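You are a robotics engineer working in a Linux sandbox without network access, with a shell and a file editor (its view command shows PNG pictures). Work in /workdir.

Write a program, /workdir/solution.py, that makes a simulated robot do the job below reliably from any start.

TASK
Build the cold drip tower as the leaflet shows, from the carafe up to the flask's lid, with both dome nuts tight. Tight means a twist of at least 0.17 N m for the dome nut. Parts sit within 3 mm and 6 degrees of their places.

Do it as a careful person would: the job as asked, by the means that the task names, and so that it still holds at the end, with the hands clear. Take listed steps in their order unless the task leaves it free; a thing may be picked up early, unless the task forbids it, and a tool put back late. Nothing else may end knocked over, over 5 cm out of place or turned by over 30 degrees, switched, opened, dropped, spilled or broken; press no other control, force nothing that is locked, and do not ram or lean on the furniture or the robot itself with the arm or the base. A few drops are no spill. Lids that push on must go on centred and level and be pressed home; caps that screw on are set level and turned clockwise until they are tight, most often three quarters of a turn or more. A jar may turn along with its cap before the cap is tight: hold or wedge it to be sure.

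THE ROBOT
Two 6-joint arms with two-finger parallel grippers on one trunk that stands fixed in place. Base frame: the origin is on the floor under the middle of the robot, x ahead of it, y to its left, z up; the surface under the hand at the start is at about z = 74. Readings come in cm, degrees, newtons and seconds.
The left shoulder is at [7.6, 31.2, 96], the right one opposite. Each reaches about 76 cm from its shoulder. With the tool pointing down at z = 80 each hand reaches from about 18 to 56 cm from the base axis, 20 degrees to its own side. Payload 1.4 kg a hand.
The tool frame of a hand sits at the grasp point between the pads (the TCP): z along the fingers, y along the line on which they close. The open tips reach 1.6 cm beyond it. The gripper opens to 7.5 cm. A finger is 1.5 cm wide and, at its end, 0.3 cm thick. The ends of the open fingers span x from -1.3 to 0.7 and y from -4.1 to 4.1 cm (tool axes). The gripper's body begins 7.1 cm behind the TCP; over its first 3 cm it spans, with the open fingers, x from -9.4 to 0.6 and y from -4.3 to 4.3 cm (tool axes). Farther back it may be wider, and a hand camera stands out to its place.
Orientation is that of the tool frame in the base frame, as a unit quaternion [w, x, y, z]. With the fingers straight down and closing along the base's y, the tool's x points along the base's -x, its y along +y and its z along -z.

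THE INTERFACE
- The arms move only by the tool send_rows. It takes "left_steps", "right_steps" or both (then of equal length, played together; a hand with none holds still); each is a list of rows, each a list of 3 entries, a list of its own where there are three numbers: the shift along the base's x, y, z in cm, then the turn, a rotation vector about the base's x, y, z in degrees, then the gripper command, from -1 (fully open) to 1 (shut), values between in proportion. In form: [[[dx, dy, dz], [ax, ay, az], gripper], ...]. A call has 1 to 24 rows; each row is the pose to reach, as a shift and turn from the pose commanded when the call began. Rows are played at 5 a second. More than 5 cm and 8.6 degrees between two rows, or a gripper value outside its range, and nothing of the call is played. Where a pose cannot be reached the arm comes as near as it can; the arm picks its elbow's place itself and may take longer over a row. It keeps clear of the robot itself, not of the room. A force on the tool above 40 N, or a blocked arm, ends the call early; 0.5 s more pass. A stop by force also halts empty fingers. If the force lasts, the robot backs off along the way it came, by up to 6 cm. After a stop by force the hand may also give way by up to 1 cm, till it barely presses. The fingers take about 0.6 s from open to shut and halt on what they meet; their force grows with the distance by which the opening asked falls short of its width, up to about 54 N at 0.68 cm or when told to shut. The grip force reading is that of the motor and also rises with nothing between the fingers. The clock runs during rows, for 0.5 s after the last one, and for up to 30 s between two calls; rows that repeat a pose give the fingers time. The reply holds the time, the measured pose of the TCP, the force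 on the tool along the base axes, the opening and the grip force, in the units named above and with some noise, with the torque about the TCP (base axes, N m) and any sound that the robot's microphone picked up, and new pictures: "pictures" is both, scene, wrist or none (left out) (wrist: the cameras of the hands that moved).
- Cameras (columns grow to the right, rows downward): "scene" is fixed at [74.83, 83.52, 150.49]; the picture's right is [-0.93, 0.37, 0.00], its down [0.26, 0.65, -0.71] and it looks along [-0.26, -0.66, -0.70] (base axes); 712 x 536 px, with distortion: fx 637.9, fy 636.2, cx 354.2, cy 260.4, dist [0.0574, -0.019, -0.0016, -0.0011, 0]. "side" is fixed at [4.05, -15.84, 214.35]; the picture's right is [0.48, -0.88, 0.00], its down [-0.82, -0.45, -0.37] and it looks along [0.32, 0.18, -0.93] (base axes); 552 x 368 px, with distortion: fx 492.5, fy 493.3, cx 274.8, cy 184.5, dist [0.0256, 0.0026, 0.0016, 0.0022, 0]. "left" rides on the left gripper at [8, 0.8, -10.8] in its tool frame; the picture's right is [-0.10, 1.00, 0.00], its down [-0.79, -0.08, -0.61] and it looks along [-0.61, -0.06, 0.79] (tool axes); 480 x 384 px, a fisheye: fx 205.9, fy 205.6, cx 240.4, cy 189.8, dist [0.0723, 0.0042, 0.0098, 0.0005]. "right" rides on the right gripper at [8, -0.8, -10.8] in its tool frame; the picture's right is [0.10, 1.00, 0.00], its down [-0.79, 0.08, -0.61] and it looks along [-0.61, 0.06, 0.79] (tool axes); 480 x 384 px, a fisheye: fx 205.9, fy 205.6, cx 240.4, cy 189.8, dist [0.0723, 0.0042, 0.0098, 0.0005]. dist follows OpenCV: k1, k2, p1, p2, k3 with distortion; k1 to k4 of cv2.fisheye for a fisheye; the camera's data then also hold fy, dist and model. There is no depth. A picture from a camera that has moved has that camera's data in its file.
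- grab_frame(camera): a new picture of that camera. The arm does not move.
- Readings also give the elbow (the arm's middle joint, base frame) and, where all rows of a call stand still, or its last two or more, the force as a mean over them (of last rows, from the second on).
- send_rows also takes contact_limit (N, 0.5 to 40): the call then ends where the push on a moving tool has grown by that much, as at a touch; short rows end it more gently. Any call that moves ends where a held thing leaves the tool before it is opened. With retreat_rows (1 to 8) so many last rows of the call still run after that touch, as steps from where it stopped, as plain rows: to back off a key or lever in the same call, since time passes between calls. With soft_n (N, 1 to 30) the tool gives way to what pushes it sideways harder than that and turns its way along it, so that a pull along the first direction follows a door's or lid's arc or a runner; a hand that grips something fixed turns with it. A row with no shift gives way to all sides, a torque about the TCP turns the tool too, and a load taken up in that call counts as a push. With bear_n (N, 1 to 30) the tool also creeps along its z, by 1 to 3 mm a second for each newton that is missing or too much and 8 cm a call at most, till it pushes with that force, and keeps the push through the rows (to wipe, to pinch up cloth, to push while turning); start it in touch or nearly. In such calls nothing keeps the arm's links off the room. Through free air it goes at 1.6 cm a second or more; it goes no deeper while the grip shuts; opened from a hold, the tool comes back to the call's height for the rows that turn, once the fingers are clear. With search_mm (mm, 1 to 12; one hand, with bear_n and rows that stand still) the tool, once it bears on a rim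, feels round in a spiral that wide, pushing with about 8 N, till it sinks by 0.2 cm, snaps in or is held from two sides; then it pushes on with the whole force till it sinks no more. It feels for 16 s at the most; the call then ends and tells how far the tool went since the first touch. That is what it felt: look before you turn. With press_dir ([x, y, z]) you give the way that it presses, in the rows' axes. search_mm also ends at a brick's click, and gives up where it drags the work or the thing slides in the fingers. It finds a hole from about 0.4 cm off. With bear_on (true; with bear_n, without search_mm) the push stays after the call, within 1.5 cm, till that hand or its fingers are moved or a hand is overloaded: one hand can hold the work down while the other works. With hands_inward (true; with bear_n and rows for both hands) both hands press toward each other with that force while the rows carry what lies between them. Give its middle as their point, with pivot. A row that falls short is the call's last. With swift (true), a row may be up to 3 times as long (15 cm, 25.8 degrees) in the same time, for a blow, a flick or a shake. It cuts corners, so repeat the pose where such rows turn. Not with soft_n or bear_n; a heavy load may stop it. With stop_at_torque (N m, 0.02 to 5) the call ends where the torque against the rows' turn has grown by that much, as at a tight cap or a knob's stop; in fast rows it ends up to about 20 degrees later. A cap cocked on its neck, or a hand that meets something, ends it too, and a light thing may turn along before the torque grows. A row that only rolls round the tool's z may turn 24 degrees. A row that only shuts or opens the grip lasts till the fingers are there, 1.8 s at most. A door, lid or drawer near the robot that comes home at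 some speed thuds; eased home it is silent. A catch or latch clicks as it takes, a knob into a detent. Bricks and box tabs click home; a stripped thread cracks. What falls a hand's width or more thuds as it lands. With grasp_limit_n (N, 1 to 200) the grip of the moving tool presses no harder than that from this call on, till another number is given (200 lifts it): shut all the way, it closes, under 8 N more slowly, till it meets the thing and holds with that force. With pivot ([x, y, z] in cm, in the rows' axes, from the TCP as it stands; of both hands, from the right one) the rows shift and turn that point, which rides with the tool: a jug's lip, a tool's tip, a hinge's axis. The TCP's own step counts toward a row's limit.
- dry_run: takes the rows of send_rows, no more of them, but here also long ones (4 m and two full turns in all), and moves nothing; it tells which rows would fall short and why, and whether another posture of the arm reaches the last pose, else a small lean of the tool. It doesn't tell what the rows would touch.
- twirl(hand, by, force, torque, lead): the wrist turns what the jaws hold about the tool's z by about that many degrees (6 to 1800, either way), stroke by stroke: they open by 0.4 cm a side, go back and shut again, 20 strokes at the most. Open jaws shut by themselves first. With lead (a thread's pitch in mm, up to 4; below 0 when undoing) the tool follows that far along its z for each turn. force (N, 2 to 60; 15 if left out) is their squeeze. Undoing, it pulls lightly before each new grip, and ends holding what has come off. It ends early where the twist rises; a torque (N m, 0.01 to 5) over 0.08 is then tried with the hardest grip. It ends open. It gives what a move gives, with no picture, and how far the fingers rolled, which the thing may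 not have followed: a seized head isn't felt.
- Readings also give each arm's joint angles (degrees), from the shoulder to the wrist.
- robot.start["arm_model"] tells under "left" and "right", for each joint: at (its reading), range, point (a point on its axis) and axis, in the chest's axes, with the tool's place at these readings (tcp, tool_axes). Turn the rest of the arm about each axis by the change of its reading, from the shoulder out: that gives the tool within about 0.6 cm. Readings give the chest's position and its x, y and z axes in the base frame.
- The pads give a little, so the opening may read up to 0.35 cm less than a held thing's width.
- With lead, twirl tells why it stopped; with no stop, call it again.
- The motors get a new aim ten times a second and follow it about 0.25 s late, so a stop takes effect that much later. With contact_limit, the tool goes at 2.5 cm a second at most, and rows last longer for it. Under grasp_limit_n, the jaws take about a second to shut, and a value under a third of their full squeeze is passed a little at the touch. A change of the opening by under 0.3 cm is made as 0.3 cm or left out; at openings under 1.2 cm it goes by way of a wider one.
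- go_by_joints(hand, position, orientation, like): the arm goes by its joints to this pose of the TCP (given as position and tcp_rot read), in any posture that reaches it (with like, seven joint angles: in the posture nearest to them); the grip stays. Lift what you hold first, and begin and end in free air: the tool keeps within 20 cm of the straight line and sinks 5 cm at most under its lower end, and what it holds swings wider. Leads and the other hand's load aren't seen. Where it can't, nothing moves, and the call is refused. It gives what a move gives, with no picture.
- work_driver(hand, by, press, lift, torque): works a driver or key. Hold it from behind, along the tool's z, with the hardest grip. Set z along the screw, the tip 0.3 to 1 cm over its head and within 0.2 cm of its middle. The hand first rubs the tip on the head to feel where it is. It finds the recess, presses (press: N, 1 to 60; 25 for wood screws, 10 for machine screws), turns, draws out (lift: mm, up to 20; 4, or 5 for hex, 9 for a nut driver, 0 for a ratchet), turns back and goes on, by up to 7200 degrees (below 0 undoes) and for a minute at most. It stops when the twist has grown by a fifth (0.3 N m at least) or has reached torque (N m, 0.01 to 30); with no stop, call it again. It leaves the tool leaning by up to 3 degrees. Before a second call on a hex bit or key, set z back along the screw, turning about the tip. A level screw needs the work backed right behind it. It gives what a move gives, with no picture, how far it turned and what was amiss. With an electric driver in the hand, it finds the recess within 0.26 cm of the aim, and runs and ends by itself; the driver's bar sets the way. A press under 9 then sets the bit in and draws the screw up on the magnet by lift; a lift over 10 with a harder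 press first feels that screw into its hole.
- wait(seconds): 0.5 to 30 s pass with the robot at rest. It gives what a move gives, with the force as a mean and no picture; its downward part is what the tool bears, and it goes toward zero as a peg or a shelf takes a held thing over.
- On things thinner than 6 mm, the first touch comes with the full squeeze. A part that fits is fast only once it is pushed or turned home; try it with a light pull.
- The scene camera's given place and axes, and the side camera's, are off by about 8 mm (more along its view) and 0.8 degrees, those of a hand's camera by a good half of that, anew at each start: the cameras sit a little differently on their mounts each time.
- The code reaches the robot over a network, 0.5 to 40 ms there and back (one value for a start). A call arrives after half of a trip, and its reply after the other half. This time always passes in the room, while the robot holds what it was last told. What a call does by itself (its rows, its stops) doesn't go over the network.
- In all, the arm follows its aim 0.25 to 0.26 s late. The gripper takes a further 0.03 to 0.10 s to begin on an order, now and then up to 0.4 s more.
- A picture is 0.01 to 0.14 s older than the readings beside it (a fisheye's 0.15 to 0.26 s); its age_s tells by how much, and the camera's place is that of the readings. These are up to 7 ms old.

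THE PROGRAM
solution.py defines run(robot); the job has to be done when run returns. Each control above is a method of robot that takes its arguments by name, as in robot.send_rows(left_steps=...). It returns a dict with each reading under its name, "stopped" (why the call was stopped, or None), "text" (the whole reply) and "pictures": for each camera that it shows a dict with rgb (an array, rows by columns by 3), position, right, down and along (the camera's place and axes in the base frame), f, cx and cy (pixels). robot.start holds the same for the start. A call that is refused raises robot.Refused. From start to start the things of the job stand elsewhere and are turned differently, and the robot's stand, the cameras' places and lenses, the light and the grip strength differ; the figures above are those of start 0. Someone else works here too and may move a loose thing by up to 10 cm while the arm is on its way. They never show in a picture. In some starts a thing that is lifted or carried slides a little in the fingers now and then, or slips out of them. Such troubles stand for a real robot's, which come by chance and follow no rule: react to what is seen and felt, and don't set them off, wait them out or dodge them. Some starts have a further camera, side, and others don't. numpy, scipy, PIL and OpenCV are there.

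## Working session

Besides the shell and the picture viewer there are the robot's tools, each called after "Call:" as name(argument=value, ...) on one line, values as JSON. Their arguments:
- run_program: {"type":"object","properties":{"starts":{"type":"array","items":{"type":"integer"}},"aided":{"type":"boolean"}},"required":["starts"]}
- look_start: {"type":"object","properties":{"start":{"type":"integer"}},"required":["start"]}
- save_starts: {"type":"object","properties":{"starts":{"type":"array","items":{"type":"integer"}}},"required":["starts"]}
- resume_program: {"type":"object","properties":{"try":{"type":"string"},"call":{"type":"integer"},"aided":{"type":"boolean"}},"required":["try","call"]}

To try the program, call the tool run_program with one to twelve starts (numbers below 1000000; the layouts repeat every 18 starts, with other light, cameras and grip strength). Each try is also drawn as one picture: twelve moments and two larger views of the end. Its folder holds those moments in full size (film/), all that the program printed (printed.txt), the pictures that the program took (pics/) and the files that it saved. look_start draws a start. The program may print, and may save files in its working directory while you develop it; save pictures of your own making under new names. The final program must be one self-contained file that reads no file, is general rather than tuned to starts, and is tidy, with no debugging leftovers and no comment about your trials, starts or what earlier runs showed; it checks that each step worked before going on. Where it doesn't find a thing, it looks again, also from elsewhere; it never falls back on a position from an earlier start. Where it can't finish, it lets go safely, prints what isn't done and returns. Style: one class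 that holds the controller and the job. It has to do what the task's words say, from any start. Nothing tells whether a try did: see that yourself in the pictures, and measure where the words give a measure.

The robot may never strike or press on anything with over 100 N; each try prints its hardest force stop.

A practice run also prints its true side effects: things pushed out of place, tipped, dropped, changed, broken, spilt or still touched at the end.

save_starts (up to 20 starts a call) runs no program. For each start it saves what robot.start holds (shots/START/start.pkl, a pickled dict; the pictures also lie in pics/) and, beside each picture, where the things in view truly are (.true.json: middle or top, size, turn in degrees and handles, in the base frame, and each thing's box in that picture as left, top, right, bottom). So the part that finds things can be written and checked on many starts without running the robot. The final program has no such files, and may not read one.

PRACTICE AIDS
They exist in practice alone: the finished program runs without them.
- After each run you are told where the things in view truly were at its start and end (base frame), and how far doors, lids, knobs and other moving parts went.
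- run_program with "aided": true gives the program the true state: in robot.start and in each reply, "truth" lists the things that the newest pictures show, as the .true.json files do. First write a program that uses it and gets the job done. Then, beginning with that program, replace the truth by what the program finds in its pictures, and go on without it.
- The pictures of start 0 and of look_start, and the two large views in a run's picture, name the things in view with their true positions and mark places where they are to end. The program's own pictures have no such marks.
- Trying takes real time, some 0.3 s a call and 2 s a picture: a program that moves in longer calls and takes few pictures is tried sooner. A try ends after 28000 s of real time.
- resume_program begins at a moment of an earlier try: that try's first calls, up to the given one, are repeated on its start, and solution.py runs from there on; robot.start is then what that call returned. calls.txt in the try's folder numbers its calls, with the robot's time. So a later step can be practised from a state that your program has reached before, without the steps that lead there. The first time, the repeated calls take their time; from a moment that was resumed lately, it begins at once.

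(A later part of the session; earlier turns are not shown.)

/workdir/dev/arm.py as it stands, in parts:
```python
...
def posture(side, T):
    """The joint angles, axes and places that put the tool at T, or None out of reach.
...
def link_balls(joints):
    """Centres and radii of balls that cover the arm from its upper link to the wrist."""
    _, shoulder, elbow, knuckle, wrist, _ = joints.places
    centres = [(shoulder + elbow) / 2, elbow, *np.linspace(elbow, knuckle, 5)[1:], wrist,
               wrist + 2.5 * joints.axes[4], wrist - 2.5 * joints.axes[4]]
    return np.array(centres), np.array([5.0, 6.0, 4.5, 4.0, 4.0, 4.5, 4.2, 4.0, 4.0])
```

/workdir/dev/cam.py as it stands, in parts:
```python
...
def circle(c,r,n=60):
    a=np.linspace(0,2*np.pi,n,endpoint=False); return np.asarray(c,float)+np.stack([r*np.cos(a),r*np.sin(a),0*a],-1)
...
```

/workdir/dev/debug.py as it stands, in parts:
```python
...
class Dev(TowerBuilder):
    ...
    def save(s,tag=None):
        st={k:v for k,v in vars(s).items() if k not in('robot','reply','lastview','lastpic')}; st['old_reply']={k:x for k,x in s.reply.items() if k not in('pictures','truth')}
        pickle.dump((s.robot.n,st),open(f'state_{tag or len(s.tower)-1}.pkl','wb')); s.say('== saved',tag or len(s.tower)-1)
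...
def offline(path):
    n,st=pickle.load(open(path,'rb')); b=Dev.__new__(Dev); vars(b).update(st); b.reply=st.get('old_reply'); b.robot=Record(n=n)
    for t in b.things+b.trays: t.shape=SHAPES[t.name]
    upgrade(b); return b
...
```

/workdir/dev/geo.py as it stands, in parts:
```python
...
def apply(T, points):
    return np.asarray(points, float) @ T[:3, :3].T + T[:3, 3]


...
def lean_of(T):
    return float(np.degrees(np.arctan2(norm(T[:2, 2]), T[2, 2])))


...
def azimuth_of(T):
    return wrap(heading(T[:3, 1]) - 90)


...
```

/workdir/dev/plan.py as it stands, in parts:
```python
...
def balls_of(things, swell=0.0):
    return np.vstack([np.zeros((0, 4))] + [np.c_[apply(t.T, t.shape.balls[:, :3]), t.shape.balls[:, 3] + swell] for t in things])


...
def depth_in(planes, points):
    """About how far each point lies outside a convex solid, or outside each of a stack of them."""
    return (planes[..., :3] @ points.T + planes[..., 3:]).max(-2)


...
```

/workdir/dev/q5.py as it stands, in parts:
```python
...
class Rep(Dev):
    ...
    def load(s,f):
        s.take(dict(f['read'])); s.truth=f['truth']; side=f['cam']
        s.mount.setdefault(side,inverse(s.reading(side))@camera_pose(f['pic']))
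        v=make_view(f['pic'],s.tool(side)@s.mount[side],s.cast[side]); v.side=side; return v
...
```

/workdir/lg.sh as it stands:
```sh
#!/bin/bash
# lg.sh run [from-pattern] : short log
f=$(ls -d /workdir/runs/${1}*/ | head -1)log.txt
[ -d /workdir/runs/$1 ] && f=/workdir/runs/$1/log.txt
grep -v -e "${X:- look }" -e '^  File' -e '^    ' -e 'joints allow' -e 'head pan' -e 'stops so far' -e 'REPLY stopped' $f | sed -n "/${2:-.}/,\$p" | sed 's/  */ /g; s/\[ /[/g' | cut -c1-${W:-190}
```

```bash
cd /workdir; cat dev/plan.py | sed -n 330,620p; cat dev/arm.py
```

```text
def grasps_on(thing, hows, sides, scene):
    """The ways in which these hands can take a thing where it lies, the best first."""
    options = []
    for how, side in itertools.product(hows, sides):
        across = max(abs(heading(thing.T[:3, 3] - SHOULDERS[side])) - 40, 0) / 50
        for (rank, tilt), (level, height) in itertools.product(enumerate(how.tilts), enumerate(how.heights)):
            grasps = [thing.T @ spin @ grasp_frame(how, height, tilt) for spin in (SPINS[::24] if how is SHELF_END else SPINS)]
            for choice in [grasps] if thing.shape.round else [[T] for T in grasps]:
                picking, T = best_pose(side, choice, lambda T: pick_stations(thing, how, T), scene)
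                if picking > 0:
                    options.append(Record(thing=thing, how=how, side=side, grasp=inverse(thing.T) @ T,
                                          picking=min(picking, trust(how, height, tilt)), dislike=0.1 * rank + 0.4 * level + across))
    return sorted(options, key=lambda option: option.dislike - min(option.picking, 2))


def plan_transfer(options, step, scene):
    """The one of these grasps that best suits both the thing where it lies and its place."""
    best = Record(score=-9.0, worst=-9.0)
    for option in options:
        if min(option.picking, 2) - option.dislike > best.score:
            seating, _ = seat_pose(option.side, option.thing, option.how, inverse(option.grasp), step, scene)
            worst = min(option.picking, seating)
            score = min(worst, 2) + 0.1 * max(option.picking, seating) - 0.3 - option.dislike * np.clip(worst, 0.2, 1)
            if score > best.score:
                best = Record(score=score, worst=worst, aside=None, meeting=None, **vars(option))
    return best


def known_table(trays):
    """The corners of what is table for certain: no nearer than the trays, and no farther out."""
    corners = np.vstack([apply(tray.T, tray.shape.outer.corners) for tray in trays])
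    return corners[:, :2].min(0), np.array([np.inf, corners[:, 1].max()])


def on_table(points, trays):
    low, high = known_table(trays)
    return ((points[:, :2] > low) & (points[:, :2] < high)).all()


def spots_for(thing, others, trays, holders):
    """Free places, some way apart, where a part can stand for a while, the handiest first."""
    points = balls_of(others)[:, :3]
    if thing.name in ('valve', 'flask'):
        return [home for name, home in holders if name == thing.name]
    if thing.name == 'shelf':
        spots = [tray_frame(trays[1]) @ pose(yaw(90 + angle), [x, 0, RIB_TOP]) for x in RIB_PAIRS for angle in (0, 12, -12, 24, -24)]
    else:
        points, spots = np.vstack([points, ridges_of(trays, holders)[:, :3]]), []
        for cell in table_cells((24, -44), (66, 54), 1.5):
            on_tray = min(beyond(tray, cell) for tray in trays) < 0
            if on_tray or on_table(thing.shape.outer.corners + cell - [2, 0, 0], trays):
                spots.append(pose(None, cell + on_tray * TRAY_FLOOR * UP))
    gaps = [beyond(body(thing.name, T), points).min() for T in spots]
    costs = [norm((T[:2, 3] - [42, 0]) * [1, 0.3]) - 2 * min(gap, 5) for T, gap in zip(spots, gaps)]
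    chosen = []
    for k in np.argsort(costs, kind='stable'):
        if gaps[k] > 1.5 and all(thing.name == 'shelf' or pose_distance(spots[k], T) > 3.5 for T in chosen):
            chosen.append(spots[k])
    return chosen


def steps_aside(name, spots, leans):
    return [step_aside(name, spot, lean) for lean in leans for spot in spots[:100]]


def meeting_place(holds, scene):
    """A pose in the air, low and little leaned, for a part that each hand has at its (pose in the part's frame, gap) pairs."""
    random, places = np.random.default_rng(2), []
    side = next(iter(holds))
    for *point, swerve, tilt, roll in random.uniform([28, -28, TABLE + 12, -70, 0, -100], [54, 38, TABLE + 48, 70, 100, 100], (6000, 6)):
        place = pose(tool_axes(heading(point - SHOULDERS[side]) + swerve, tilt, roll), point) @ inverse(holds[side][0][0])
        joints = {hand: posture(hand, place @ stations[0][0]) for hand, stations in holds.items()}
        if all(arm and arm.margin > 15 for arm in joints.values()):
            wrists = sum(np.abs(arm.angles[3:]).sum() for arm in joints.values())
            places.append((point[2] + lean_of(place) / 4 + wrists / 12, place, joints))
    for _, place, joints in sorted(places, key=lambda entry: entry[0])[:300]:
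        balls = {hand: np.vstack([scene.balls, np.c_[link_balls(joints[OTHER[hand]])]]) + [0, 0, 0, 3] for hand in holds}
        if all(ease(hand, [(place @ T, gap) for T, gap in holds[hand]], varied(scene, balls=balls[hand])) > 2 for hand in holds):
            return place
    return None


def parting(T):
    """The pose to which a hand draws back along its fingers."""
    return T @ pose(None, [0, 0, -8])


def plan_pass(options, sides, step, scene):
    """The one of these grasps from which the other hand can best take a part over in the air, and how and where it does."""
    how, thing, passes = HANDLING[step.name], body(step.name, np.eye(4)), []

    @lru_cache(maxsize=None)
    def seating(side, tilt, height, spin):
        comfort, _ = seat_pose(side, thing, how, inverse(SPINS[spin] @ grasp_frame(how, height, tilt)), step, scene)
        return max(comfort if side in sides else 0, 0.3 * thing.shape.round)

    for option in options:
        giver, taker = option.side, OTHER[option.side]
        for (rank, tilt), height, spin in itertools.product(enumerate(how.tilts), how.heights, range(0, len(SPINS), 2)):
            worst = min(option.picking, trust(how, height, tilt), seating(taker, tilt, height, spin * (not thing.shape.round)))
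            grasp = SPINS[spin] @ grasp_frame(how, height, tilt)
            holds = {taker: [(T, how.opened) for T in (grasp, raised(grasp, 2), standoff(thing, grasp), parting(standoff(thing, grasp)))],
                     giver: [(option.grasp, option.how.width), (option.grasp, option.how.released), (parting(option.grasp), option.how.released)]}
            pairs = [(hold, holds[giver][0]) for hold in holds[taker][:3]] + [((grasp, how.width), hold) for hold in holds[giver][:2]]
            for a, b in pairs:
                worst = worst if worst < 0.25 else min(worst, hands_apart((taker, *a), (giver, *b)))
            if worst >= 0.25:
                passes.append((worst - 0.05 * rank - 0.2 * option.dislike, worst, option, grasp, holds))
    for _, worst, option, grasp, holds in sorted(passes, key=lambda entry: -entry[0])[:24:2]:
        place = meeting_place(holds, scene)
        if place is not None:
            return Record(worst=min(worst, 0.8), aside=None, meeting=Record(place=place, grasp=grasp), **vars(option))
    return Record(worst=-9.0)


def plan_relay(options, spots, sides, step, scene):
    """The grasp and the spot by which a part gets to where it can be taken for its step."""
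    best, tries = Record(worst=0.0, aside=None), 0
    for aside in steps_aside(step.name, spots, (0, 12, -8, 24) if step.name == 'shelf' else (0,)):
        first = plan_transfer(options[:12], aside, scene)
        if first.worst > best.worst + 0.1:
            thing = body(step.name, aside.support.T)
            onward = plan_transfer(grasps_on(thing, [HANDLING[step.name]], sides, scene), step, scene).worst
            if onward < min(first.worst, 0.5) and step.name == 'shelf' and tries < 3:
                onward = max(onward, plan_pass(grasps_on(thing, [SHELF_END], SIDES, scene)[:4], sides, step, scene).worst - 0.2)
            best = max(best, varied(first, worst=min(first.worst, onward), aside=aside), key=lambda plan: plan.worst)
            tries += 1
        if best.worst > 1 or tries == 12:
            break
    return best


def plan_rake(shelf, tray, scene):
    """The hand, its pose with the shut fingertips in a shelf's hole, and the pull that draws the hole nearer, between the ribs or beside them."""
    side, hole = nearer_side(shelf.T[:3, 3]), apply(shelf.T, 0.55 * UP)
    x, y, _ = apply(inverse(tray_frame(tray)), hole)
    pull = tray_frame(tray)[:3, :3] @ [min(RIB_PAIRS[1] - 1.5 - x, -3.5), 2 * RIB_SPAN * np.sign(y) * (abs(y) > 8.5) - y, 0]
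    pull *= min(8 / norm(pull), 1)
    poses = [fingertips_at(hole, heading(hole - SHOULDERS[side]), tilt) for tilt in range(36, 60)]
    scores = [min(ease(side, [(A, 0) for A in (T, raised(T, 3.5), shifted(T, pull))], scene), 1) for T in poses]
    return Record(side=side, T=poses[np.argmax(scores)], pull=pull) if max(scores) > 0.3 and x > RIB_PAIRS[1] - 4 else None


def turning_pose(place, azimuth, tilt):
    return pose(yaw(azimuth), place[:3, 3]) @ grasp_frame(HANDLING['nut'], HANDLING['nut'].heights[0], tilt)


def free_swing(side, place, tilt, azimuths, scene):
    """Those of these azimuths, from the first on, through which the hand can swing round a nut."""
    def free(azimuth):
        return ease(side, [(raised(turning_pose(place, azimuth, tilt), h), HANDLING['nut'].opened) for h in (0.3, 0.9)], scene) > 1.3

    return list(itertools.takewhile(free, azimuths))


def widest_stroke(side, place, scene):
    """The tilt at which the hand can swing farthest round a nut, and the azimuths at which that swing begins and ends."""
    bearing, strokes = heading(place[:3, 3] - SHOULDERS[side]), [Record(tilt=36, first=0, last=0, span=0)]
    for tilt, bias in itertools.product((36, 44, 52, 28), (0, 30, -30)):
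        ends = [free_swing(side, place, tilt, bearing + np.arange(bias, sign * 71, sign * 5), scene) for sign in (1, -1)]
        strokes += [Record(tilt=tilt, first=ends[0][-1], last=ends[1][-1], span=int(ends[0][-1] - ends[1][-1]))] if ends[0] else []
    return max(strokes, key=lambda stroke: stroke.span)


def pressing_pose(side, point, gap, force, scene):
    """The best pose of the tool in which its fingertips can bear down on a point with this force, and its comfort."""
    def comfort(T):
        free = ease(side, [(T, gap), (raised(T, 2.5), gap)], scene)
        joints = free > 0 and posture(side, leaning_on(side, T, -force * UP))
        return min(free, joints.margin / (2 * MARGIN_NEEDED), 1.5) if joints else -9.0

    bearing = heading(point - SHOULDERS[side])
    T = max((fingertips_at(point, bearing + swerve, tilt) for tilt in range(24, 56, 5) for swerve in (0, 15, -15)), key=comfort)
    return comfort(T), T


def sides_for(step, scene):
    """The hands that can finish a step once they have the part."""
    if step.name != 'nut':
        return SIDES
    spans = {side: widest_stroke(side, place_of(step), scene).span for side in SIDES}
    return [side for side in SIDES if spans[side] >= 0.75 * max(spans.values())]


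# ---------------------------------------------------------------- where the tower is built


def site_comfort(site, parts, scene_of, to_beat=-9.0):
    """How comfortable the worst step of the leaflet is with the base at this site."""
    tower, worst = [body('base', site)], 1.5
    while len(tower) <= len(LEAFLET) and worst > to_beat:
        step = next_step(tower)
        thing = min((part for part in parts if part.name == step.name), key=lambda part: norm(part.T[:3, 3] - SHOULDERS['right']))
        parts = [part for part in parts if part is not thing]
        scene, place, how = scene_of(balls_of(tower + parts)), place_of(step), HANDLING[thing.name]
        side, best = nearer_side(thing.T[:3, 3]), -9.0
        if thing.name == 'nut':
            span, side = max((widest_stroke(side, place, scene).span, side) for side in SIDES)
            worst = min(worst, span / 100)
        if thing.name == 'seal':
            worst = min(worst, pressing_pose(side, place[:3, 3] + thing.shape.height * UP, 3.0, HARDEST_PRESS, scene)[0])
        for (rank, tilt), spin in itertools.product(enumerate(how.tilts), SPINS[:1] if thing.shape.round else SPINS[:24:3]):
            most = min(worst, 1.5 - 0.15 * rank, trust(how, how.heights[0], tilt))
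            if best < most:
                grip = inverse(spin @ grasp_frame(how, how.heights[0], tilt))
                best = max(best, min(seat_pose(side, thing, how, grip, step, scene)[0], most))
        if best > to_beat and beyond(tower[0], apply(thing.T, thing.shape.outer.corners)).min() < 8:
            direct = plan_transfer(grasps_on(thing, [how], SIDES, scene), step, scene).worst + 0.2
            relays = grasps_on(thing, makeshifts(thing), SIDES, scene) if direct < best else []
            best = min(best, max([direct] + [0.8 * min(option.picking, 1) for option in relays]))
        worst = min(worst, best)
        tower.append(body(thing.name, place))
    return worst


def sites_for(base, parts, trays, ridges):
    """Distinct places for the base that keep clear of the other things all the way there, the handiest first."""
    loose = balls_of(parts)[:, :3]
    points, sites, given = np.vstack([loose, ridges[:, :3]]), [], []
    for cell, angle in itertools.product(table_cells((35, -6), (50, 15), 0.75), range(-90, 90, 10)):
        rotation = wrap(angle - heading(base.T[:3, 0]), 180)
        site = pose(yaw(rotation) @ base.T[:3, :3], cell)
        gap = on_table(apply(site, base.shape.outer.corners) + [0.8, 0, 0], trays) and beyond(body('base', site), points).min()
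        if gap > 1.2:
            reach = max(norm((cell - SHOULDERS['right'])[:2]) - 48.5, 0)
            cost = np.hypot(cell[0] - 41 + 3 * abs(site[0, 0]), (cell[1] - 2) / 1.5) + reach + abs(rotation) / 20 - min(gap, 5)
            sites.append((cost, site))
    for _, site in sorted(sites, key=lambda pair: pair[0]):
        if all(pose_distance(site, T) > 1.4 for T in given):
            given.append(site)
            if all(beyond(body('base', T), loose).min() > 1.0 for T in steps_between(base.T, site, 3, 10)):
                yield site


def rod_pose(side, site, hold):
    """The tool's pose on a rod of the base at this site."""
    foot = apply(site, [hold.rod * ROD_SPAN, 0, 0])
    return pose(yaw(heading(foot - SHOULDERS[side]) + hold.swerve), foot) @ pose(tool_axes(0, hold.tilt), [0.4, 0, hold.height])


def lifting(side, T, share=1.0):
    """The command at which an arm takes this share of its lift on a rod; one that leads too far would count as blocked."""
    lead = norm(leaning_on(side, T, BASE_LIFT * UP)[:3, 3] - T[:3, 3])
    return leaning_on(side, T, share * BASE_LIFT * min(LONGEST_LEAD / lead, 1) * UP)


def plan_slide(base, site, scene):
    """How both hands can hold the rods to slide the base to this site, or None."""
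    sites = [base.T, twisted(base.T, twist_between(base.T, site) / 2), site]

    def comfort(side, hold, other=None):
        worst = 3.0
        for k, T in enumerate(sites):
            tool, balls = rod_pose(side, T, hold), [scene.balls, balls_of([body('base', T)])]
            balls += [arm_balls(OTHER[side], rod_pose(OTHER[side], T, other), ROD_OPENING)] if other else []
            stations = [(tool, ROD_OPENING)] + [(backed(tool, 4), ROD_OPENING)] * (k != 1)
            worst = min(worst, ease(side, stations, varied(scene, balls=np.vstack(balls))))
            joints = worst > 0 and posture(side, lifting(side, raised(tool, 1)))
            if not joints:
                return -9.0
            worst = min(worst, joints.margin / MARGIN_NEEDED)
        return worst - hold.height / 25 - abs(hold.swerve) / 100

    best = 0.0, None
    for rod in (1, -1):
        options = {}
        for side, sign in OUTWARD.items():
            holds = [Record(rod=rod * sign, height=height, tilt=tilt, swerve=swerve)
                     for height, tilt, swerve in itertools.product((11, 17, 22), (56, 64, 72, 80), (0, 20, -20, 40, -40))]
            options[side] = sorted(((comfort(side, hold), hold) for hold in holds), key=lambda pair: -pair[0])[:12]
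        for (a, left), (b, right) in itertools.product(*options.values()):
            if min(a, b) > best[0]:
                score = min(comfort('left', left, right), comfort('right', right, left))
                best = max(best, (score, dict(left=left, right=right)), key=lambda pair: pair[0])
    return best[1]


def choose_site(base, parts, trays, scene_of):
    """A better site for the base and the holds that take it there, or None if it is best left where it stands."""
    comfort, choice = site_comfort(base.T, parts, scene_of), None
    for site in itertools.islice(sites_for(base, parts, trays, scene_of().balls), 40 * (comfort < 0.75)):
        to_beat = max(comfort + 0.1, 0)
        better = site_comfort(site, parts, scene_of, to_beat)
        holds = better > to_beat and plan_slide(base, site, scene_of(balls_of(parts)))
        if holds:
            comfort, choice = better, (site, holds)
        if comfort > 0.95:
            break
    return choice
from geo import *

# ---------------------------------------------------------------- the arms

SIDES = ('left', 'right')
OTHER = {'left': 'right', 'right': 'left'}
OUTWARD = {'left': 1, 'right': -1}
SHOULDERS = {'left': np.array([6.0, 30.0, 96.0]), 'right': np.array([6.0, -30.0, 96.0])}
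SHOULDER_OFFSET, UPPER_ARM, FOREARM, ELBOW_BEND, WRIST_LINK = 2.0, 26.4, 25.23, 13.76, 7.41
WRIST_TO_TCP = np.array([4.4, 0.0, 16.65])
JOINT_STIFFNESS = np.array([1.4, 1.4, 1.4, 0.17, 0.17, 0.17])  # N m per degree
JOINT_LIMITS = np.array([[-140, 140], [-88, 118], [ELBOW_BEND + 8, 175], [-88, 88], [-88, 88], [-118, 118]])


def nearer_side(point):
    return min(SIDES, key=lambda side: norm(point - SHOULDERS[side]))


def posture(side, T):
    """The joint angles, axes and places that put the tool at T, or None out of reach.

    The margin is in degrees to the nearest joint limit; a centimetre of spare reach counts as three."""
    wrist = T[:3, 3] - T[:3, :3] @ WRIST_TO_TCP
    offset = wrist - SHOULDERS[side]
    sweep = heading(offset)
    ahead, across = toward(sweep), toward(sweep + 90)
    z = T[:3, 2]
    pitch = np.arctan2(z @ ahead, z[2]) % (2 * np.pi)
    link = np.sin(pitch) * ahead + np.cos(pitch) * UP
    hinge = np.cos(pitch) * ahead - np.sin(pitch) * UP
    span = offset - SHOULDER_OFFSET * ahead - WRIST_LINK * link
    cosine = (span @ span - UPPER_ARM ** 2 - FOREARM ** 2) / (2 * UPPER_ARM * FOREARM)
    if abs(cosine) > 1:
        return None
    bend = np.arccos(cosine)
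    lift = np.arctan2(span @ ahead, span[2]) - np.arctan2(FOREARM * np.sin(bend), UPPER_ARM + FOREARM * cosine)
    shoulder = SHOULDERS[side] + SHOULDER_OFFSET * ahead
    elbow = shoulder + UPPER_ARM * (np.sin(lift) * ahead + np.cos(lift) * UP)
    lift, bend, pitch = np.degrees([lift, bend + np.radians(ELBOW_BEND), pitch])
    angles = np.array([sweep, lift, bend, pitch - lift - bend, np.degrees(np.arcsin(z @ across)),
                       heading([hinge @ T[:3, 0], -hinge @ T[:3, 1]])])
    return Record(angles=angles, axes=np.array([UP, across, across, across, -hinge, z]),
                  places=np.array([SHOULDERS[side], shoulder, elbow, shoulder + span, wrist, wrist]),
                  margin=min((angles - JOINT_LIMITS[:, 0]).min(), (JOINT_LIMITS[:, 1] - angles).min(),
                             3 * (UPPER_ARM + FOREARM - norm(span))))


def reachable(side, T, spare):
    """The pose T, or the nearest one with the tool leaned or drawn in that leaves the joints so many degrees to spare."""
    offset = T[:3, 3] - SHOULDERS[side]
    across = np.r_[0, 0, 0, toward(heading(offset) + 90)]
    for amount, way in itertools.product(np.arange(0, 12, 0.5), (across, -across, np.r_[-unit(offset) / 4, 0, 0, 0])):
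        joints = posture(side, twisted(T, amount * way))
        if joints and joints.margin > spare:
            return twisted(T, amount * way)
    return T


def joint_rates(side, T):
    """The tool's twist per degree of each joint."""
    joints = posture(side, T)
    if joints is None:
        return joint_rates(side, shifted(T, 0.02 * (SHOULDERS[side] - T[:3, 3])))
    return np.hstack([np.radians(np.cross(joints.axes, T[:3, 3] - joints.places)), joints.axes]).T


@lru_cache(maxsize=None)
def usual_rates(side):
    return joint_rates(side, pose(tool_axes(0, 30), SHOULDERS[side] * [0, 0.6, 0] + [42, 0, 88]))


def error_rates(side, T):
    """How an arm's errors twist the true tool away from a reading T: six joint offsets, a constant and a wandering twist."""
    rates = joint_rates(side, T)
    rates[:3] -= usual_rates(side)[:3]
    return np.hstack([rates, np.eye(6), np.eye(6)])


def give(side, T, force, torque=(0, 0, 0)):
    """The twist by which the command has to lead the soft arm for the tool to exert this force and torque."""
    rates = joint_rates(side, T)
    return rates @ (rates.T @ np.r_[np.degrees(force) / 100, torque] / JOINT_STIFFNESS)


def leaning_on(side, T, force):
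    """The command at which the soft arm, held up at T, exerts this force."""
    bend = joint_rates(side, T)[:3].T @ np.degrees(force) / 100 / JOINT_STIFFNESS
    for _ in range(4):
        T = twisted(T, joint_rates(side, T) @ bend / 4)
    return T


def link_balls(joints):
    """Centres and radii of balls that cover the arm from its upper link to the wrist."""
    _, shoulder, elbow, knuckle, wrist, _ = joints.places
    centres = [(shoulder + elbow) / 2, elbow, *np.linspace(elbow, knuckle, 5)[1:], wrist,
               wrist + 2.5 * joints.axes[4], wrist - 2.5 * joints.axes[4]]
    return np.array(centres), np.array([5.0, 6.0, 4.5, 4.0, 4.0, 4.5, 4.2, 4.0, 4.0])
```

```bash
cd /workdir; W=200 ./lg.sh 055_start54 | grep -v stroke | grep -E "REPLY|TROUBLE|pick|seat|saved|base moved|STAND|PUT" | cut -c1-170 | head -90; cat runs/055_start54/printed.txt | tail -5
```

```text
[12 23s] == saved survey
[34 76s] base moved True [39.22 5.94 74.04]
[34 76s] == saved 0
[37 80s] base moved False [39.37 5.82 74. ]
[37 80s] == saved 0
[37 80s] pick carafe left az -8 tilt 33 worst 1.2 [57.18 52.36 74.39]
[47 99s] seat carafe
[54 121s] REPLY the left forearm leant on something, up to 8 N 
[57 123s] REPLY the left forearm leant on something, up to 13 N 
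[60 124s] REPLY the left forearm leant on something, up to 10 N 
[63 126s] REPLY the left forearm leant on something, up to 10 N 
[66 127s] REPLY the left forearm leant on something, up to 10 N 
[69 129s] REPLY the left forearm leant on something, up to 10 N 
[72 133s] REPLY the left forearm leant on something, up to 12 N 
[75 138s] REPLY the left forearm leant on something, up to 15 N 
[78 140s] REPLY the left forearm leant on something, up to 12 N 
[82 143s] REPLY the left forearm leant on something, up to 6 N 
[94 149s] REPLY the left forearm leant on something, up to 8 N 
[97 151s] REPLY the left forearm leant on something, up to 8 N 
[100 156s] REPLY the left forearm leant on something, up to 9 N 
[103 160s] REPLY the left forearm leant on something, up to 12 N 
[106 162s] REPLY the left forearm leant on something, up to 8 N 
[110 164s] REPLY the left forearm leant on something, up to 4 N 
[113 166s] REPLY the left forearm leant on something, up to 8 N 
[116 168s] REPLY the left forearm leant on something, up to 10 N 
[119 170s] REPLY the left forearm leant on something, up to 10 N 
[122 172s] REPLY the left forearm leant on something, up to 13 N 
[125 173s] REPLY the left forearm leant on something, up to 10 N 
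[126 174s] REPLY the left forearm leant on something, up to 9 N 
[127 176s] REPLY the left forearm leant on something, up to 9 N 
[129 176s] == saved 1
[129 176s] pick collar left az 64 tilt 36 worst 1.7 [48.59 52.23 74.45]
[141 196s] seat collar
[162 217s] == saved 2
[162 217s] pick shelf right az 17 tilt 27 worst 2.2 [49.78 -19.27 75.48]
[172 235s] seat shelf
[213 277s] == saved 3
[213 277s] pick beaker left az -20 tilt 45 worst 1.5 [57.75 43.79 74.37]
[223 293s] seat beaker
[255 332s] == saved 4
[255 332s] pick filter left az 18 tilt 26 worst 1.5 [48.29 42.74 74.47]
[267 350s] seat filter
[292 378s] == saved 5
[292 378s] pick dish left az 30 tilt 36 worst 1.3 [49.36 34.22 74.4 ]
[305 396s] seat dish
[323 416s] == saved 6
[323 416s] pick spacer right az -3 tilt 45 worst 1.1 [42.87 -29.84 74.38]
[333 432s] seat spacer
[373 469s] == saved 7
[373 469s] pick spacer right az 55 tilt 52 worst 1.2 [42.21 -9.97 74.38]
[383 482s] seat spacer
[421 522s] == saved 8
[421 522s] pick shelf right az 70 tilt 29 worst 1.2 [60.34 -13.06 75.37]
[432 538s] STAND shelf [49.78 -19.7 75.55] (0,)
[444 550s] pick shelf right az 24 tilt 27 worst 2.3 [49.84 -19.73 75.5 ]
[456 569s] seat shelf
[486 596s] == saved 9
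[486 596s] pick nut right az 7 tilt 36 worst 2.1 [37.12 -27.74 74.38]
[497 614s] seat nut
[498 617s] TROUBLE RuntimeError('stopped in row 5 (right hand): the held thing left the tool; the commanded pose is now the measured one') drive:412 < follow:417 < glide:
[498 617s] == saved t1
[503 622s] pick nut right az 18 tilt 36 worst 2.2 [36.54 -12.68 74.41]
[512 637s] seat nut
[612 802s] == saved 10
[612 802s] pick nut right az 17 tilt 39 worst 0.7 [37.38 -26.06 74.16]
[623 823s] STAND nut [42. -12.5 74.4] (0,)
[635 838s] pick nut left az 8 tilt 37 worst 1.1 [42.14 -12.27 74.39]
[648 865s] TROUBLE RuntimeError('the fingers missed the nut') close_on:590 < pick:599 < fetch:702 < add_part:937 < persist:1035
[648 865s] == saved t2
[657 890s] pick nut right az 39 tilt 37 worst 0.3 [45.38 -14.98 74.1 ]
[666 908s] STAND nut [42. -12.5 74.4] (0,)
[678 920s] pick nut left az 7 tilt 37 worst 1.2 [42.06 -12.29 74.4 ]
[691 947s] seat nut
[802 1126s] == saved 11
[802 1126s] pick valve right az 12 tilt 39 worst 2.3 [44.09 -22.61 74.31]
[813 1138s] seat valve
[839 1165s] == saved 12
[839 1165s] pick seal left az 26 tilt 38 worst 3.0 [38.35 46.11 74.41]
[849 1179s] seat seal
[913 1250s] == saved 13
[913 1250s] pick flask left az 5 tilt 48 worst 3.0 [58.73 35.21 74.32]
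[926 1265s] seat flask
[951 1290s] == saved 14
[951 1290s] pick lid left az 11 tilt 45 worst 3.0 [39.41 37.1 74.44]
[954 1296s] TROUBLE RuntimeError('the lid is not where it was') close_on:576 < pick:599 < fetch:702 < add_part:937 < persist:1035
[954 1296s] == saved t3
[961 1307s] pick lid left az 2 tilt 5 worst 0.8 [46.55 36.09 76.33]
[979 1348s] TROUBLE RuntimeError('the lid is not where it was') close_on:576 < pass_over:620 < fetch:706 < add_part:937 < persist:1035
[979 1348s] == saved t4
[987 1358s] TROUBLE RuntimeError('the lid is not where it was') close_on:576 < pass_over:620 < fetch:706 < add_part:937 < persist:1035
Stopped: there is no place to put the lid down. Not done: lid
The left hand stays where it is: there is no place to put the lid down
parts 14 wall 2803 cpu 246
```

```bash
cd /workdir; X=xxxx W=220 ./lg.sh 055_start54 'seat carafe' | head -24; sed -n 50,58p runs/055_start54/calls.txt | cut -c1-260; ls runs/055_start54/film runs/055_start54/pics | head -30
```

```text
[47 99s] seat carafe
[52 117s] RELOCATE left [0.71 0.45 -0.31 -0.05 0.32 -1.13]
[52 117s] f14 look l spac:0.89/0.9/54 shel:0.95/0.9/111 shel:0.78/0.8/61 spac:0.95/0.9/42 base:0.87/0.8/172 cara*:0.86/0.7/62 err[0.89 0.98 -0.25] lean 0.3/1
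[53 117s] f15 look r shel:0.94/1.0/57 spac:0.93/1.0/81 shel:0.97/1.0/130 flas:0.77/0.9/44 base:0.92/0.9/182 cara*:0.61/1.0/21 err[0.49 0.89 -0.04] lean 0.6/1
[53 117s] miss [9.86 0.33 -11.94 -0.44 0.46 0. ] true [-10.1 -0.5 12. ] 1 F [-1.2, 1.0, -0.7] lag [0.13 -0.28 0.2 ] gap 5.71
[54 121s] REPLY the left forearm leant on something, up to 8 N 
[55 121s] f16 look l spac:0.95/0.9/78 shel:0.91/0.9/109 shel:0.88/0.9/61 flas:0.79/0.9/59 base:0.73/0.8/336 cara*:0.85/0.8/61 err[0.58 0.72 -0.02] lean 1.2/1
[56 121s] f17 look r shel:0.91/1.0/57 spac:0.95/1.0/83 shel:0.98/1.0/130 flas:0.68/0.9/44 base:0.95/0.9/146 cara*:-? err[0.6 0.66 0.01] lean 1.0/1
[56 121s] miss [-0.53 -0.02 -3.12 0.56 0.77 -0. ] true [-0.03 0.1 3.1 ] 1 F [-1.7, 2.0, 0.8] lag [-0.09 0.08 -1.02] gap 5.71
[57 123s] REPLY the left forearm leant on something, up to 13 N 
[58 123s] f18 look l spac:0.97/0.9/79 shel:0.87/1.0/111 shel:0.83/0.9/59 flas:0.78/0.9/58 base:0.86/0.9/331 cara*:0.87/0.8/62 err[0.62 0.75 -0.03] lean 2.7/2
[59 123s] f19 look r shel:0.92/1.0/57 spac:0.94/1.0/83 shel:0.98/1.0/130 flas:0.76/0.9/44 base:0.94/0.9/140 cara*:-? err[0.61 0.72 -0.03] lean 2.7/2
[59 123s] miss [-1.3 0.65 -1.93 2. 1.86 -0. ] true [0.78 -0.27 2. ] 2 F [-2.7, 2.9, 2.9] lag [-1.06 0.77 -1.77] gap 5.71
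[60 124s] REPLY the left forearm leant on something, up to 10 N 
[61 124s] f20 look l spac:0.94/0.9/80 shel:0.89/0.9/108 shel:0.87/0.9/52 flas:0.75/0.9/58 base:0.90/0.8/286 cara*:0.90/0.8/62 err[0.64 0.72 0.04] lean 1.0/2
[62 124s] f21 look r shel:0.95/1.0/56 spac:0.94/1.0/83 shel:0.97/1.0/129 flas:0.72/0.9/44 base:0.90/0.9/138 cara*:-? err[0.64 0.69 0.04] lean 1.0/2
[62 124s] miss [0.02 -0.6 -0.62 -0.39 -0.93 0. ] true [-0.31 0.71 0.6 ] 2 F [-3.8, 4.7, 3.3] lag [-0.93 0.23 -1.19] gap 5.71
[63 126s] REPLY the left forearm leant on something, up to 10 N 
[64 126s] f22 look l spac:0.94/0.9/80 shel:0.89/0.9/109 shel:0.82/0.9/52 flas:0.79/0.9/58 base:0.90/0.8/285 cara*:0.88/0.8/62 err[0.65 0.79 -0.05] lean 1.1/2
[65 126s] f23 look r shel:0.96/1.0/56 spac:0.95/1.0/83 shel:0.97/1.0/128 flas:0.74/0.9/44 base:0.93/0.9/138 cara*:-? err[0.64 0.77 -0.04] lean 1.1/2
[65 126s] miss [0.01 -0.62 -0.6 -0.67 -0.92 0. ] true [-0.31 0.72 0.7 ] 2 F [0.9, 1.4, 3.1] lag [-0.99 -0.22 -0.98] gap 5.71
[66 127s] REPLY the left forearm leant on something, up to 10 N 
[67 127s] f24 look l spac:0.97/0.9/80 shel:0.89/0.9/109 shel:0.84/0.9/50 flas:0.76/0.9/58 base:0.89/0.8/280 cara*:0.88/0.9/62 err[0.62 0.76 -0.08] lean 0.7/2
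[68 127s] f25 look r shel:0.96/1.0/56 spac:0.93/1.0/83 shel:0.98/1.0/128 flas:0.75/0.9/44 base:0.93/0.9/137 cara*:-? err[0.61 0.75 -0.08] lean 0.7/2
50 113.2 s send_rows
51 117.2 s send_rows
52 117.2 s grab_frame
53 117.5 s grab_frame
54 120.7 s send_rows
55 120.7 s grab_frame
56 121.0 s grab_frame
57 122.6 s send_rows
58 122.6 s grab_frame
runs/055_start54/film:
00_0s.png
01_68s.png
02_97s.png
03_160s.png
04_224s.png
05_350s.png
06_482s.png
07_704s.png
08_828s.png
09_1027s.png
10_1202s.png
11_1401s.png

runs/055_start54/pics:
000_left.json
000_left.png
000_right.json
000_right.png
000_scene.json
000_scene.png
000_side.json
000_side.png
003_left.json
003_left.png
004_right.json
004_right.png
007_left.json
007_left.png
010_right.json
```

View /workdir/runs/055_start54/film.png

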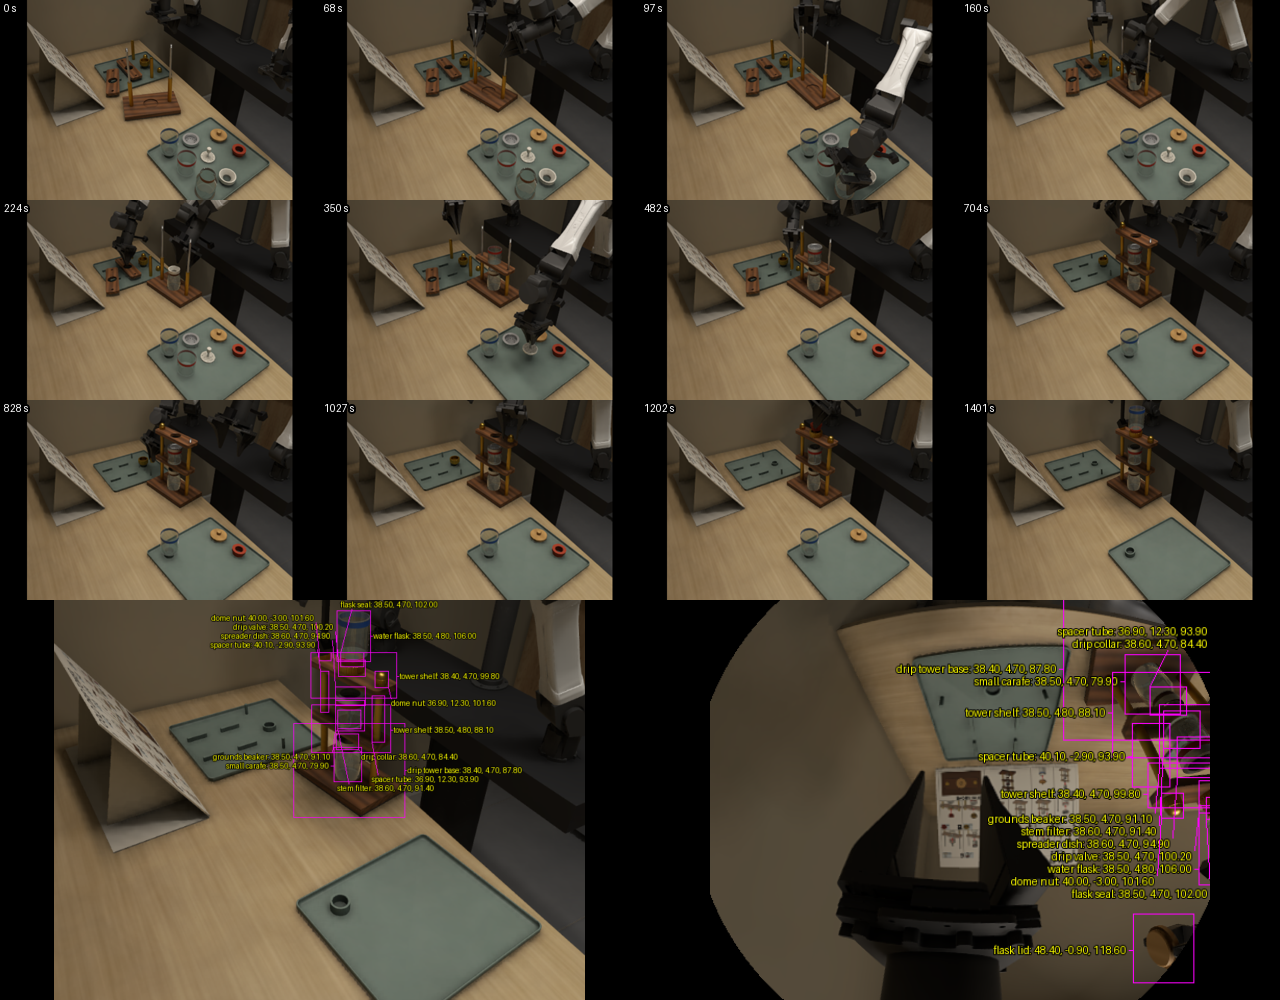

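```bash
cd /workdir/dev; cat > o7.py <<'E'
import sys,pickle
from debug import *
b=offline('/workdir/runs/055_start54/state_0.pkl')
for i in (16,18,20,24):
    r=pickle.load(open(f'/workdir/runs/055_start54/f{i:03d}.pkl','rb'))
    T=r['tools']['left']; j=posture('left',T)
    print(i,'tcp',T[:3,3],'az %.0f tilt %.0f'%(azimuth_of(T),180-lean_of(T)),'angles',j.angles); print(j.places[2:5], r['read']['left_elbow'])
    print('right',r['tools']['right'][:3,3], posture('right',r['tools']['right']).places[2:5])
    c,rad=link_balls(j)
    print('room',[np.round(depth_in(s.planes,c)-rad,1) for s in b.room[:1]])
    base=[t for t in b.things if t.name=='base'][0]
    bb=balls_of([base]); print('base',(cdist(c,bb[:,:3])-bb[:,3]).min(1)-rad)
E
python3 o7.py; cd ..; python3 - <<'E'
from PIL import Image
a=Image.open('/workdir/runs/055_start54/film/03_160s.png'); print(a.size); a.save('/workdir/v/s.png')
E
grep -l "leant on" runs/*/log.txt | while read f; do echo $f $(grep -c "leant on" $f); done | tail -30
```

```text
16 tcp [39.63  6.04 83.3 ] az 4 tilt 32 angles [-40.3   24.31 112.16  18.49  21.4  -39.41]
[[ 15.81  21.68 120.06]
 [ 32.01   7.95 106.42]
 [ 34.4    5.92  99.71]] [16.81, 21.1, 119.51]
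right [ 45.42 -12.43  92.99] [[ 15.06 -27.45 121.34]
 [ 38.45 -20.88 114.54]
 [ 42.1  -19.85 108.17]]
room [array([16. , 27.1, 25.1, 22.2, 18.8, 14.9, 12.7, 14.6, 11.2])]
base [24.87 24.34 19.9  14.71  9.56  5.31  4.27  3.1   4.35]
18 tcp [40.23  5.36 82.3 ] az 4 tilt 33 angles [-40.32  26.31 112.28  15.03  21.15 -40.1 ]
[[ 16.45  21.14 119.67]
 [ 32.24   7.74 105.26]
 [ 34.75   5.61  98.62]] [17.29, 20.48, 119.09]
right [ 45.37 -12.42  92.98] [[ 14.98 -27.47 121.36]
 [ 38.36 -20.88 114.52]
 [ 42.02 -19.85 108.16]]
room [array([15.8, 26.7, 24.6, 21.5, 17.9, 13.8, 13. , 15. , 11.5])]
base [24.44 23.49 19.05 13.87  8.78  4.75  4.38  2.67  4.34]
20 tcp [39.05  6.42 80.89] az 5 tilt 31 angles [-40.35  27.43 113.21  16.77  21.45 -40.49]
[[ 16.79  20.83 119.43]
 [ 32.17   7.77 104.29]
 [ 34.34   5.92  97.45]] [17.7, 20.2, 118.81]
right [ 45.36 -12.35  92.99] [[ 14.97 -27.45 121.36]
 [ 38.33 -20.82 114.52]
 [ 42.   -19.78 108.16]]
room [array([15.7, 26.4, 24.1, 20.9, 17.1, 12.8, 12.6, 14.6, 11.1])]
base [24.2  23.01 18.57 13.39  8.32  4.42  4.3   3.1   4.39]
24 tcp [38.91  6.27 80.87] az 6 tilt 31 angles [-40.99  27.58 113.09  17.11  22.56 -41.95]
[[ 16.74  20.67 119.4 ]
 [ 31.96   7.44 104.25]
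 [ 34.08   5.6   97.39]] [17.61, 20.11, 118.8]
right [ 45.36 -12.34  93.  ] [[ 14.95 -27.45 121.37]
 [ 38.31 -20.81 114.51]
 [ 41.99 -19.76 108.17]]
room [array([15.7, 26.4, 24.1, 20.8, 17. , 12.7, 12.4, 14.3, 10.8])]
base [24.2  22.99 18.59 13.47  8.51  4.76  4.71  2.96  4.77]
(640, 400)
runs/051_start52/log.txt 2
runs/055_start54/log.txt 23
```

View /workdir/v/s.png

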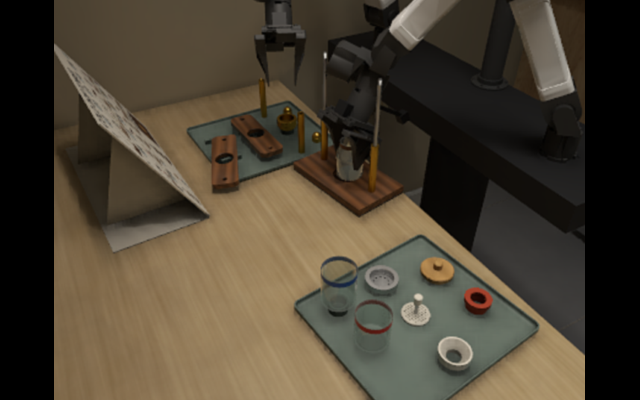

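```bash
cd /workdir/dev; cat show.py; python3 - <<'E'
import pickle,numpy as np
from PIL import Image
ims=[pickle.load(open(f'/workdir/runs/055_start54/f{i:03d}.pkl','rb'))['pic']['rgb'] for i in (19,18)]
a=Image.open('/workdir/runs/055_start54/film/03_160s.png').crop((280,0,480,220)).resize((700,770),Image.LANCZOS)
a=Image.eval(a,lambda v:int(255*(v/255)**0.55))
o=Image.new('RGB',(1180,770)); o.paste(a,(0,0)); o.paste(Image.fromarray(ims[0]),(700,0)); o.paste(Image.fromarray(ims[1]),(700,385)); o.save('/workdir/v/s.png')
E
grep -B3 -A3 "leant on" ../runs/051_start52/log.txt | cut -c1-200 | head -20
```

```text
# show.py run name half frames...   : patches round a thing with the estimated outlines (top row: bare)
from dv import *
import glob
def frame(run,i):
    d=sorted(glob.glob(f'/workdir/runs/{run}*'))[0]; f=pickle.load(open(f'{d}/f{i:03d}.pkl','rb'))
    v=make_view(f['pic'],f['eye'],f['cast']); v.side=v.hand=f['cam']; v.f_=f; v.mount=f['mount']; v.gap=float(np.clip(f['read'][v.side+'_finger_gap'],0,7.5))
    v.B=[body(n,T) for n,T,h in f['things'] if n!='tray']
    for b,(n,T,h) in zip(v.B,[t for t in f['things'] if t[0]!='tray']): b.holder=h
    v.H=[Record(T=T,shape=hand_shape(h,round(float(np.clip(f['read'][h+'_finger_gap'],0,7.5)),1))) for h,T in f['tools'].items()]
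    return v
if __name__=='__main__':
    run,name,half=sys.argv[1],sys.argv[2],float(sys.argv[3]); cols=[]
    ids=list(map(int,sys.argv[4:])); n=min(440,1760//len(ids))
    for i in ids:
        v=frame(run,i)
        if name=='all':
            cols.append(overlay(v,v.B,2 if len(ids)<3 else 1,others=v.B+v.H,flip=True)); continue
        b=max([b for b in v.B if b.name==name.rstrip('-')],key=lambda b:b.T[2,3]*(-1 if name[-1]=='-' else 1))
        a=patch(v,b,half,b.shape.height/2,n,dots=False); c=patch(v,b,half,b.shape.height/2,n,others=v.B+v.H)
        cv2.putText(a,f'f{i} {v.side}',(3,14),0,.5,(255,255,0)); cols.append(np.vstack([a,c]))
    if name=='all' and len(cols)>3:
        cols+=[cols[0]*0]*(-len(cols)%3); cols=[np.vstack([np.hstack(cols[k:k+3]) for k in range(0,len(cols),3)])]
    cv2.imwrite('/workdir/v/s.png',np.hstack(cols)[...,::-1])
[559 765s] STAND nut [ 28.25 -14.02  74.4 ] (0,)
[561 771s]   f238 look r valv:0.91/0.7/106 shel:-? base:-? spac:-? nut*:0.89/0.9/64 err[-0.12  0.51 -0.44] lean 1.5/13
[563 772s]   f239 look r valv:0.83/0.7/90 shel:-? base:-? spac:-? nut*:0.79/0.8/70 err[-0.24  0.31 -0.27] lean 33.9/12
[564 776s] REPLY the right forearm leant on something, up to 32 N 
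[564 776s] REPLY hardest press of base, trunk or arm so far 32 N
[565 776s]   f240 look r cara:-? valv:0.93/1.0/88 coll:-? nut*:0.87/1.0/68 err[-0.46  0.02 -0.3 ] lean 0.1/21
[565 776s] TRUTH elsewhere shelf [41.6, 9.6, 100.2] tilt 5 yaw 133.0
[566 779s] REPLY the right forearm leant on something, up to 31 N 
[566 779s] REPLY hardest press of base, trunk or arm so far 32 N
[567 779s]   RELOCATE right [ 1.16  1.11 -0.04  0.14 -0.61  1.62]
[567 779s]   f241 look r valv:0.94/1.0/108 nut*:0.88/1.0/68 err[ 0.6   1.2  -0.35] lean 4.5/20
```

View /workdir/v/s.png

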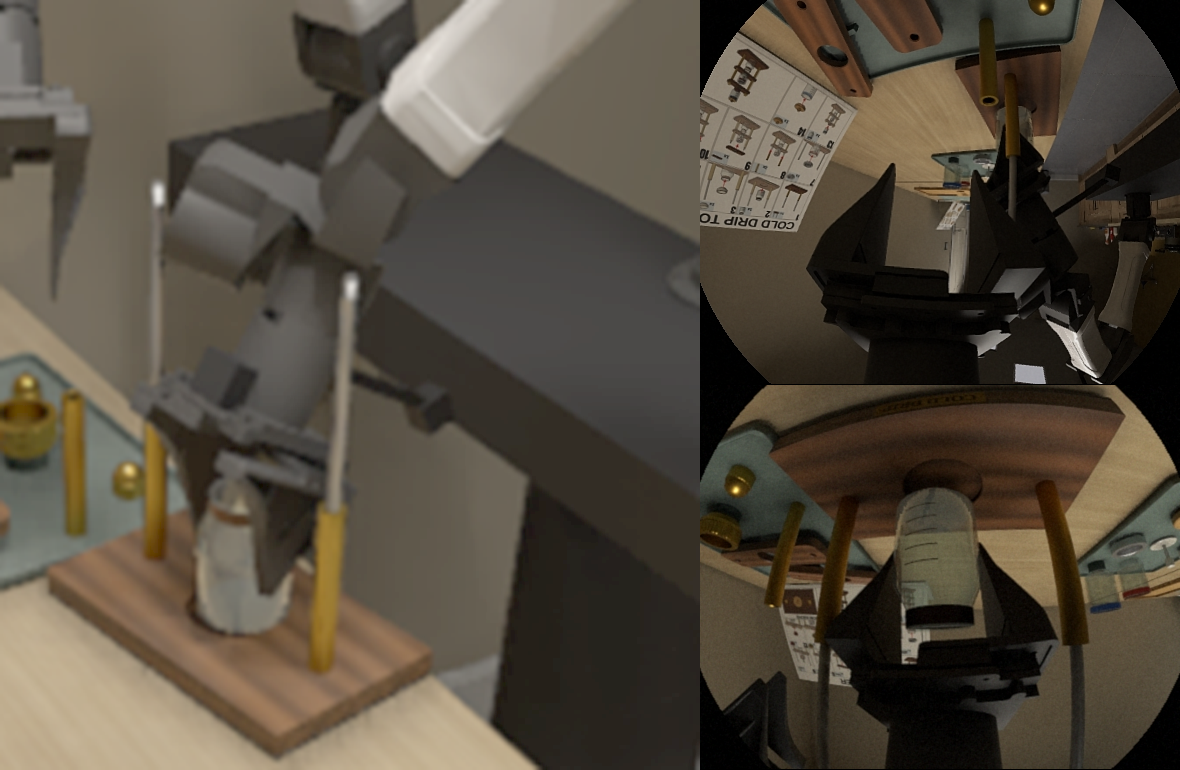

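```bash
cd /workdir/dev; cat ../runs/055_start54/pics/000_scene.json | head -c 900; echo; grep -n "15[5-9]\.\|16[01]\." ../runs/055_start54/calls.txt | grep -v "1[01][0-9][0-9]\.\|1[23][0-9][0-9]\." | head; grep " 160s\]" ../runs/055_start54/log.txt | cut -c1-100
cat > o8.py <<'E'
import sys,pickle,json,cv2,glob
from debug import *
from PIL import Image
def draw(run,film,fi,side,crop,off):
    c=json.load(open(f'/workdir/runs/{run}/pics/000_scene.json'))
    a=Image.open(f'/workdir/runs/{run}/film/{film}'); W,H=a.size; s=H/536; x0=(W-712*s)/2
    z=700/(crop[2]-crop[0])
    a=a.crop(crop).resize((700,int(z*(crop[3]-crop[1]))),Image.LANCZOS); a=np.array(Image.eval(a,lambda v:int(255*(v/255)**0.55)))
    R=np.array([c['right'],c['down'],c['along']]); p=np.array(c['position'])
    def pr(P):
        q=(np.atleast_2d(P)-off-p)@R.T; u=q[:,:2]/q[:,2:]*c['f']+[c['cx'],c['cy']]
        return ((u*s+[x0,0])-crop[:2])*z, c['f']/q[:,2]*s*z
    r=pickle.load(open(f'/workdir/runs/{run}/f{fi:03d}.pkl','rb')); T=r['tools'][side]; j=posture(side,T)
    cs,rad=link_balls(j); u,k=pr(cs)
    b=a.copy()
    for (x,y),kk,rr in zip(u,k,rad): cv2.circle(b,(int(x),int(y)),int(kk*rr),(0,255,0),1)
    u,k=pr(j.places[4]+np.arange(-10,11,1.0)[:,None]*j.axes[4])
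    for n,(x,y) in enumerate(u): cv2.circle(a,(int(x),int(y)),3 if n%5 else 5,(255,0,0) if n>10 else (255,255,0),-1)
    base=[T for n,T,h in r['things'] if n=='base'][0]
    u,k=pr(np.vstack([apply(base,[[ROD_SPAN,0,ROD_TOP],[-ROD_SPAN,0,ROD_TOP]]),j.places[2:5],T[:3,3]]))
    for x,y in u: cv2.circle(a,(int(x),int(y)),4,(0,255,255),-1)
    print('px per cm',k)
    return np.hstack([a,b])
if __name__=='__main__':
    Image.fromarray(draw('055_start54','03_160s.png',int(sys.argv[1]),'left',(280,0,480,220),np.array([0.62,0.75,0]))).save('/workdir/v/s.png')
E
python3 o8.py 44
```

```text
{"position": [87.84, 83.53, 142.21], "right": [-0.8761, 0.482, 0.0], "down": [0.2965, 0.5389, -0.7885], "along": [-0.3801, -0.6908, -0.6151], "f": 693.1, "cx": 354.2, "cy": 260.4, "fy": 691.2, "dist": [0.0574, -0.019, -0.0016, -0.0011, 0], "model": "radial", "age_s": 0.118}
100:100 155.6 s send_rows
101:101 155.7 s grab_frame
102:102 155.9 s grab_frame
103:103 159.7 s send_rows
104:104 159.7 s grab_frame
105:105 160.0 s grab_frame
106:106 161.7 s send_rows
[103 160s] REPLY the left forearm leant on something, up to 12 N 
[104 160s]   f48 look l spac:0.96/0.9/80 shel:0.87/0.9/114 shel:0.79/0.9/48 flas:0.87/0.9/57 base:0.
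[105 160s]   f49 look r shel:0.97/1.0/54 spac:1.00/1.0/83 shel:0.99/1.0/122 flas:0.69/0.9/42 base:0.
[105 160s]    miss [ 0.2  -0.2  -0.46 -0.53 -0.46  0.  ] true [-0.5  0.1  0.5] 2 F [-1.9, 1.7, 3.5] 
px per cm [17.6  19.43 21.22 18.4  17.56 16.31]
```

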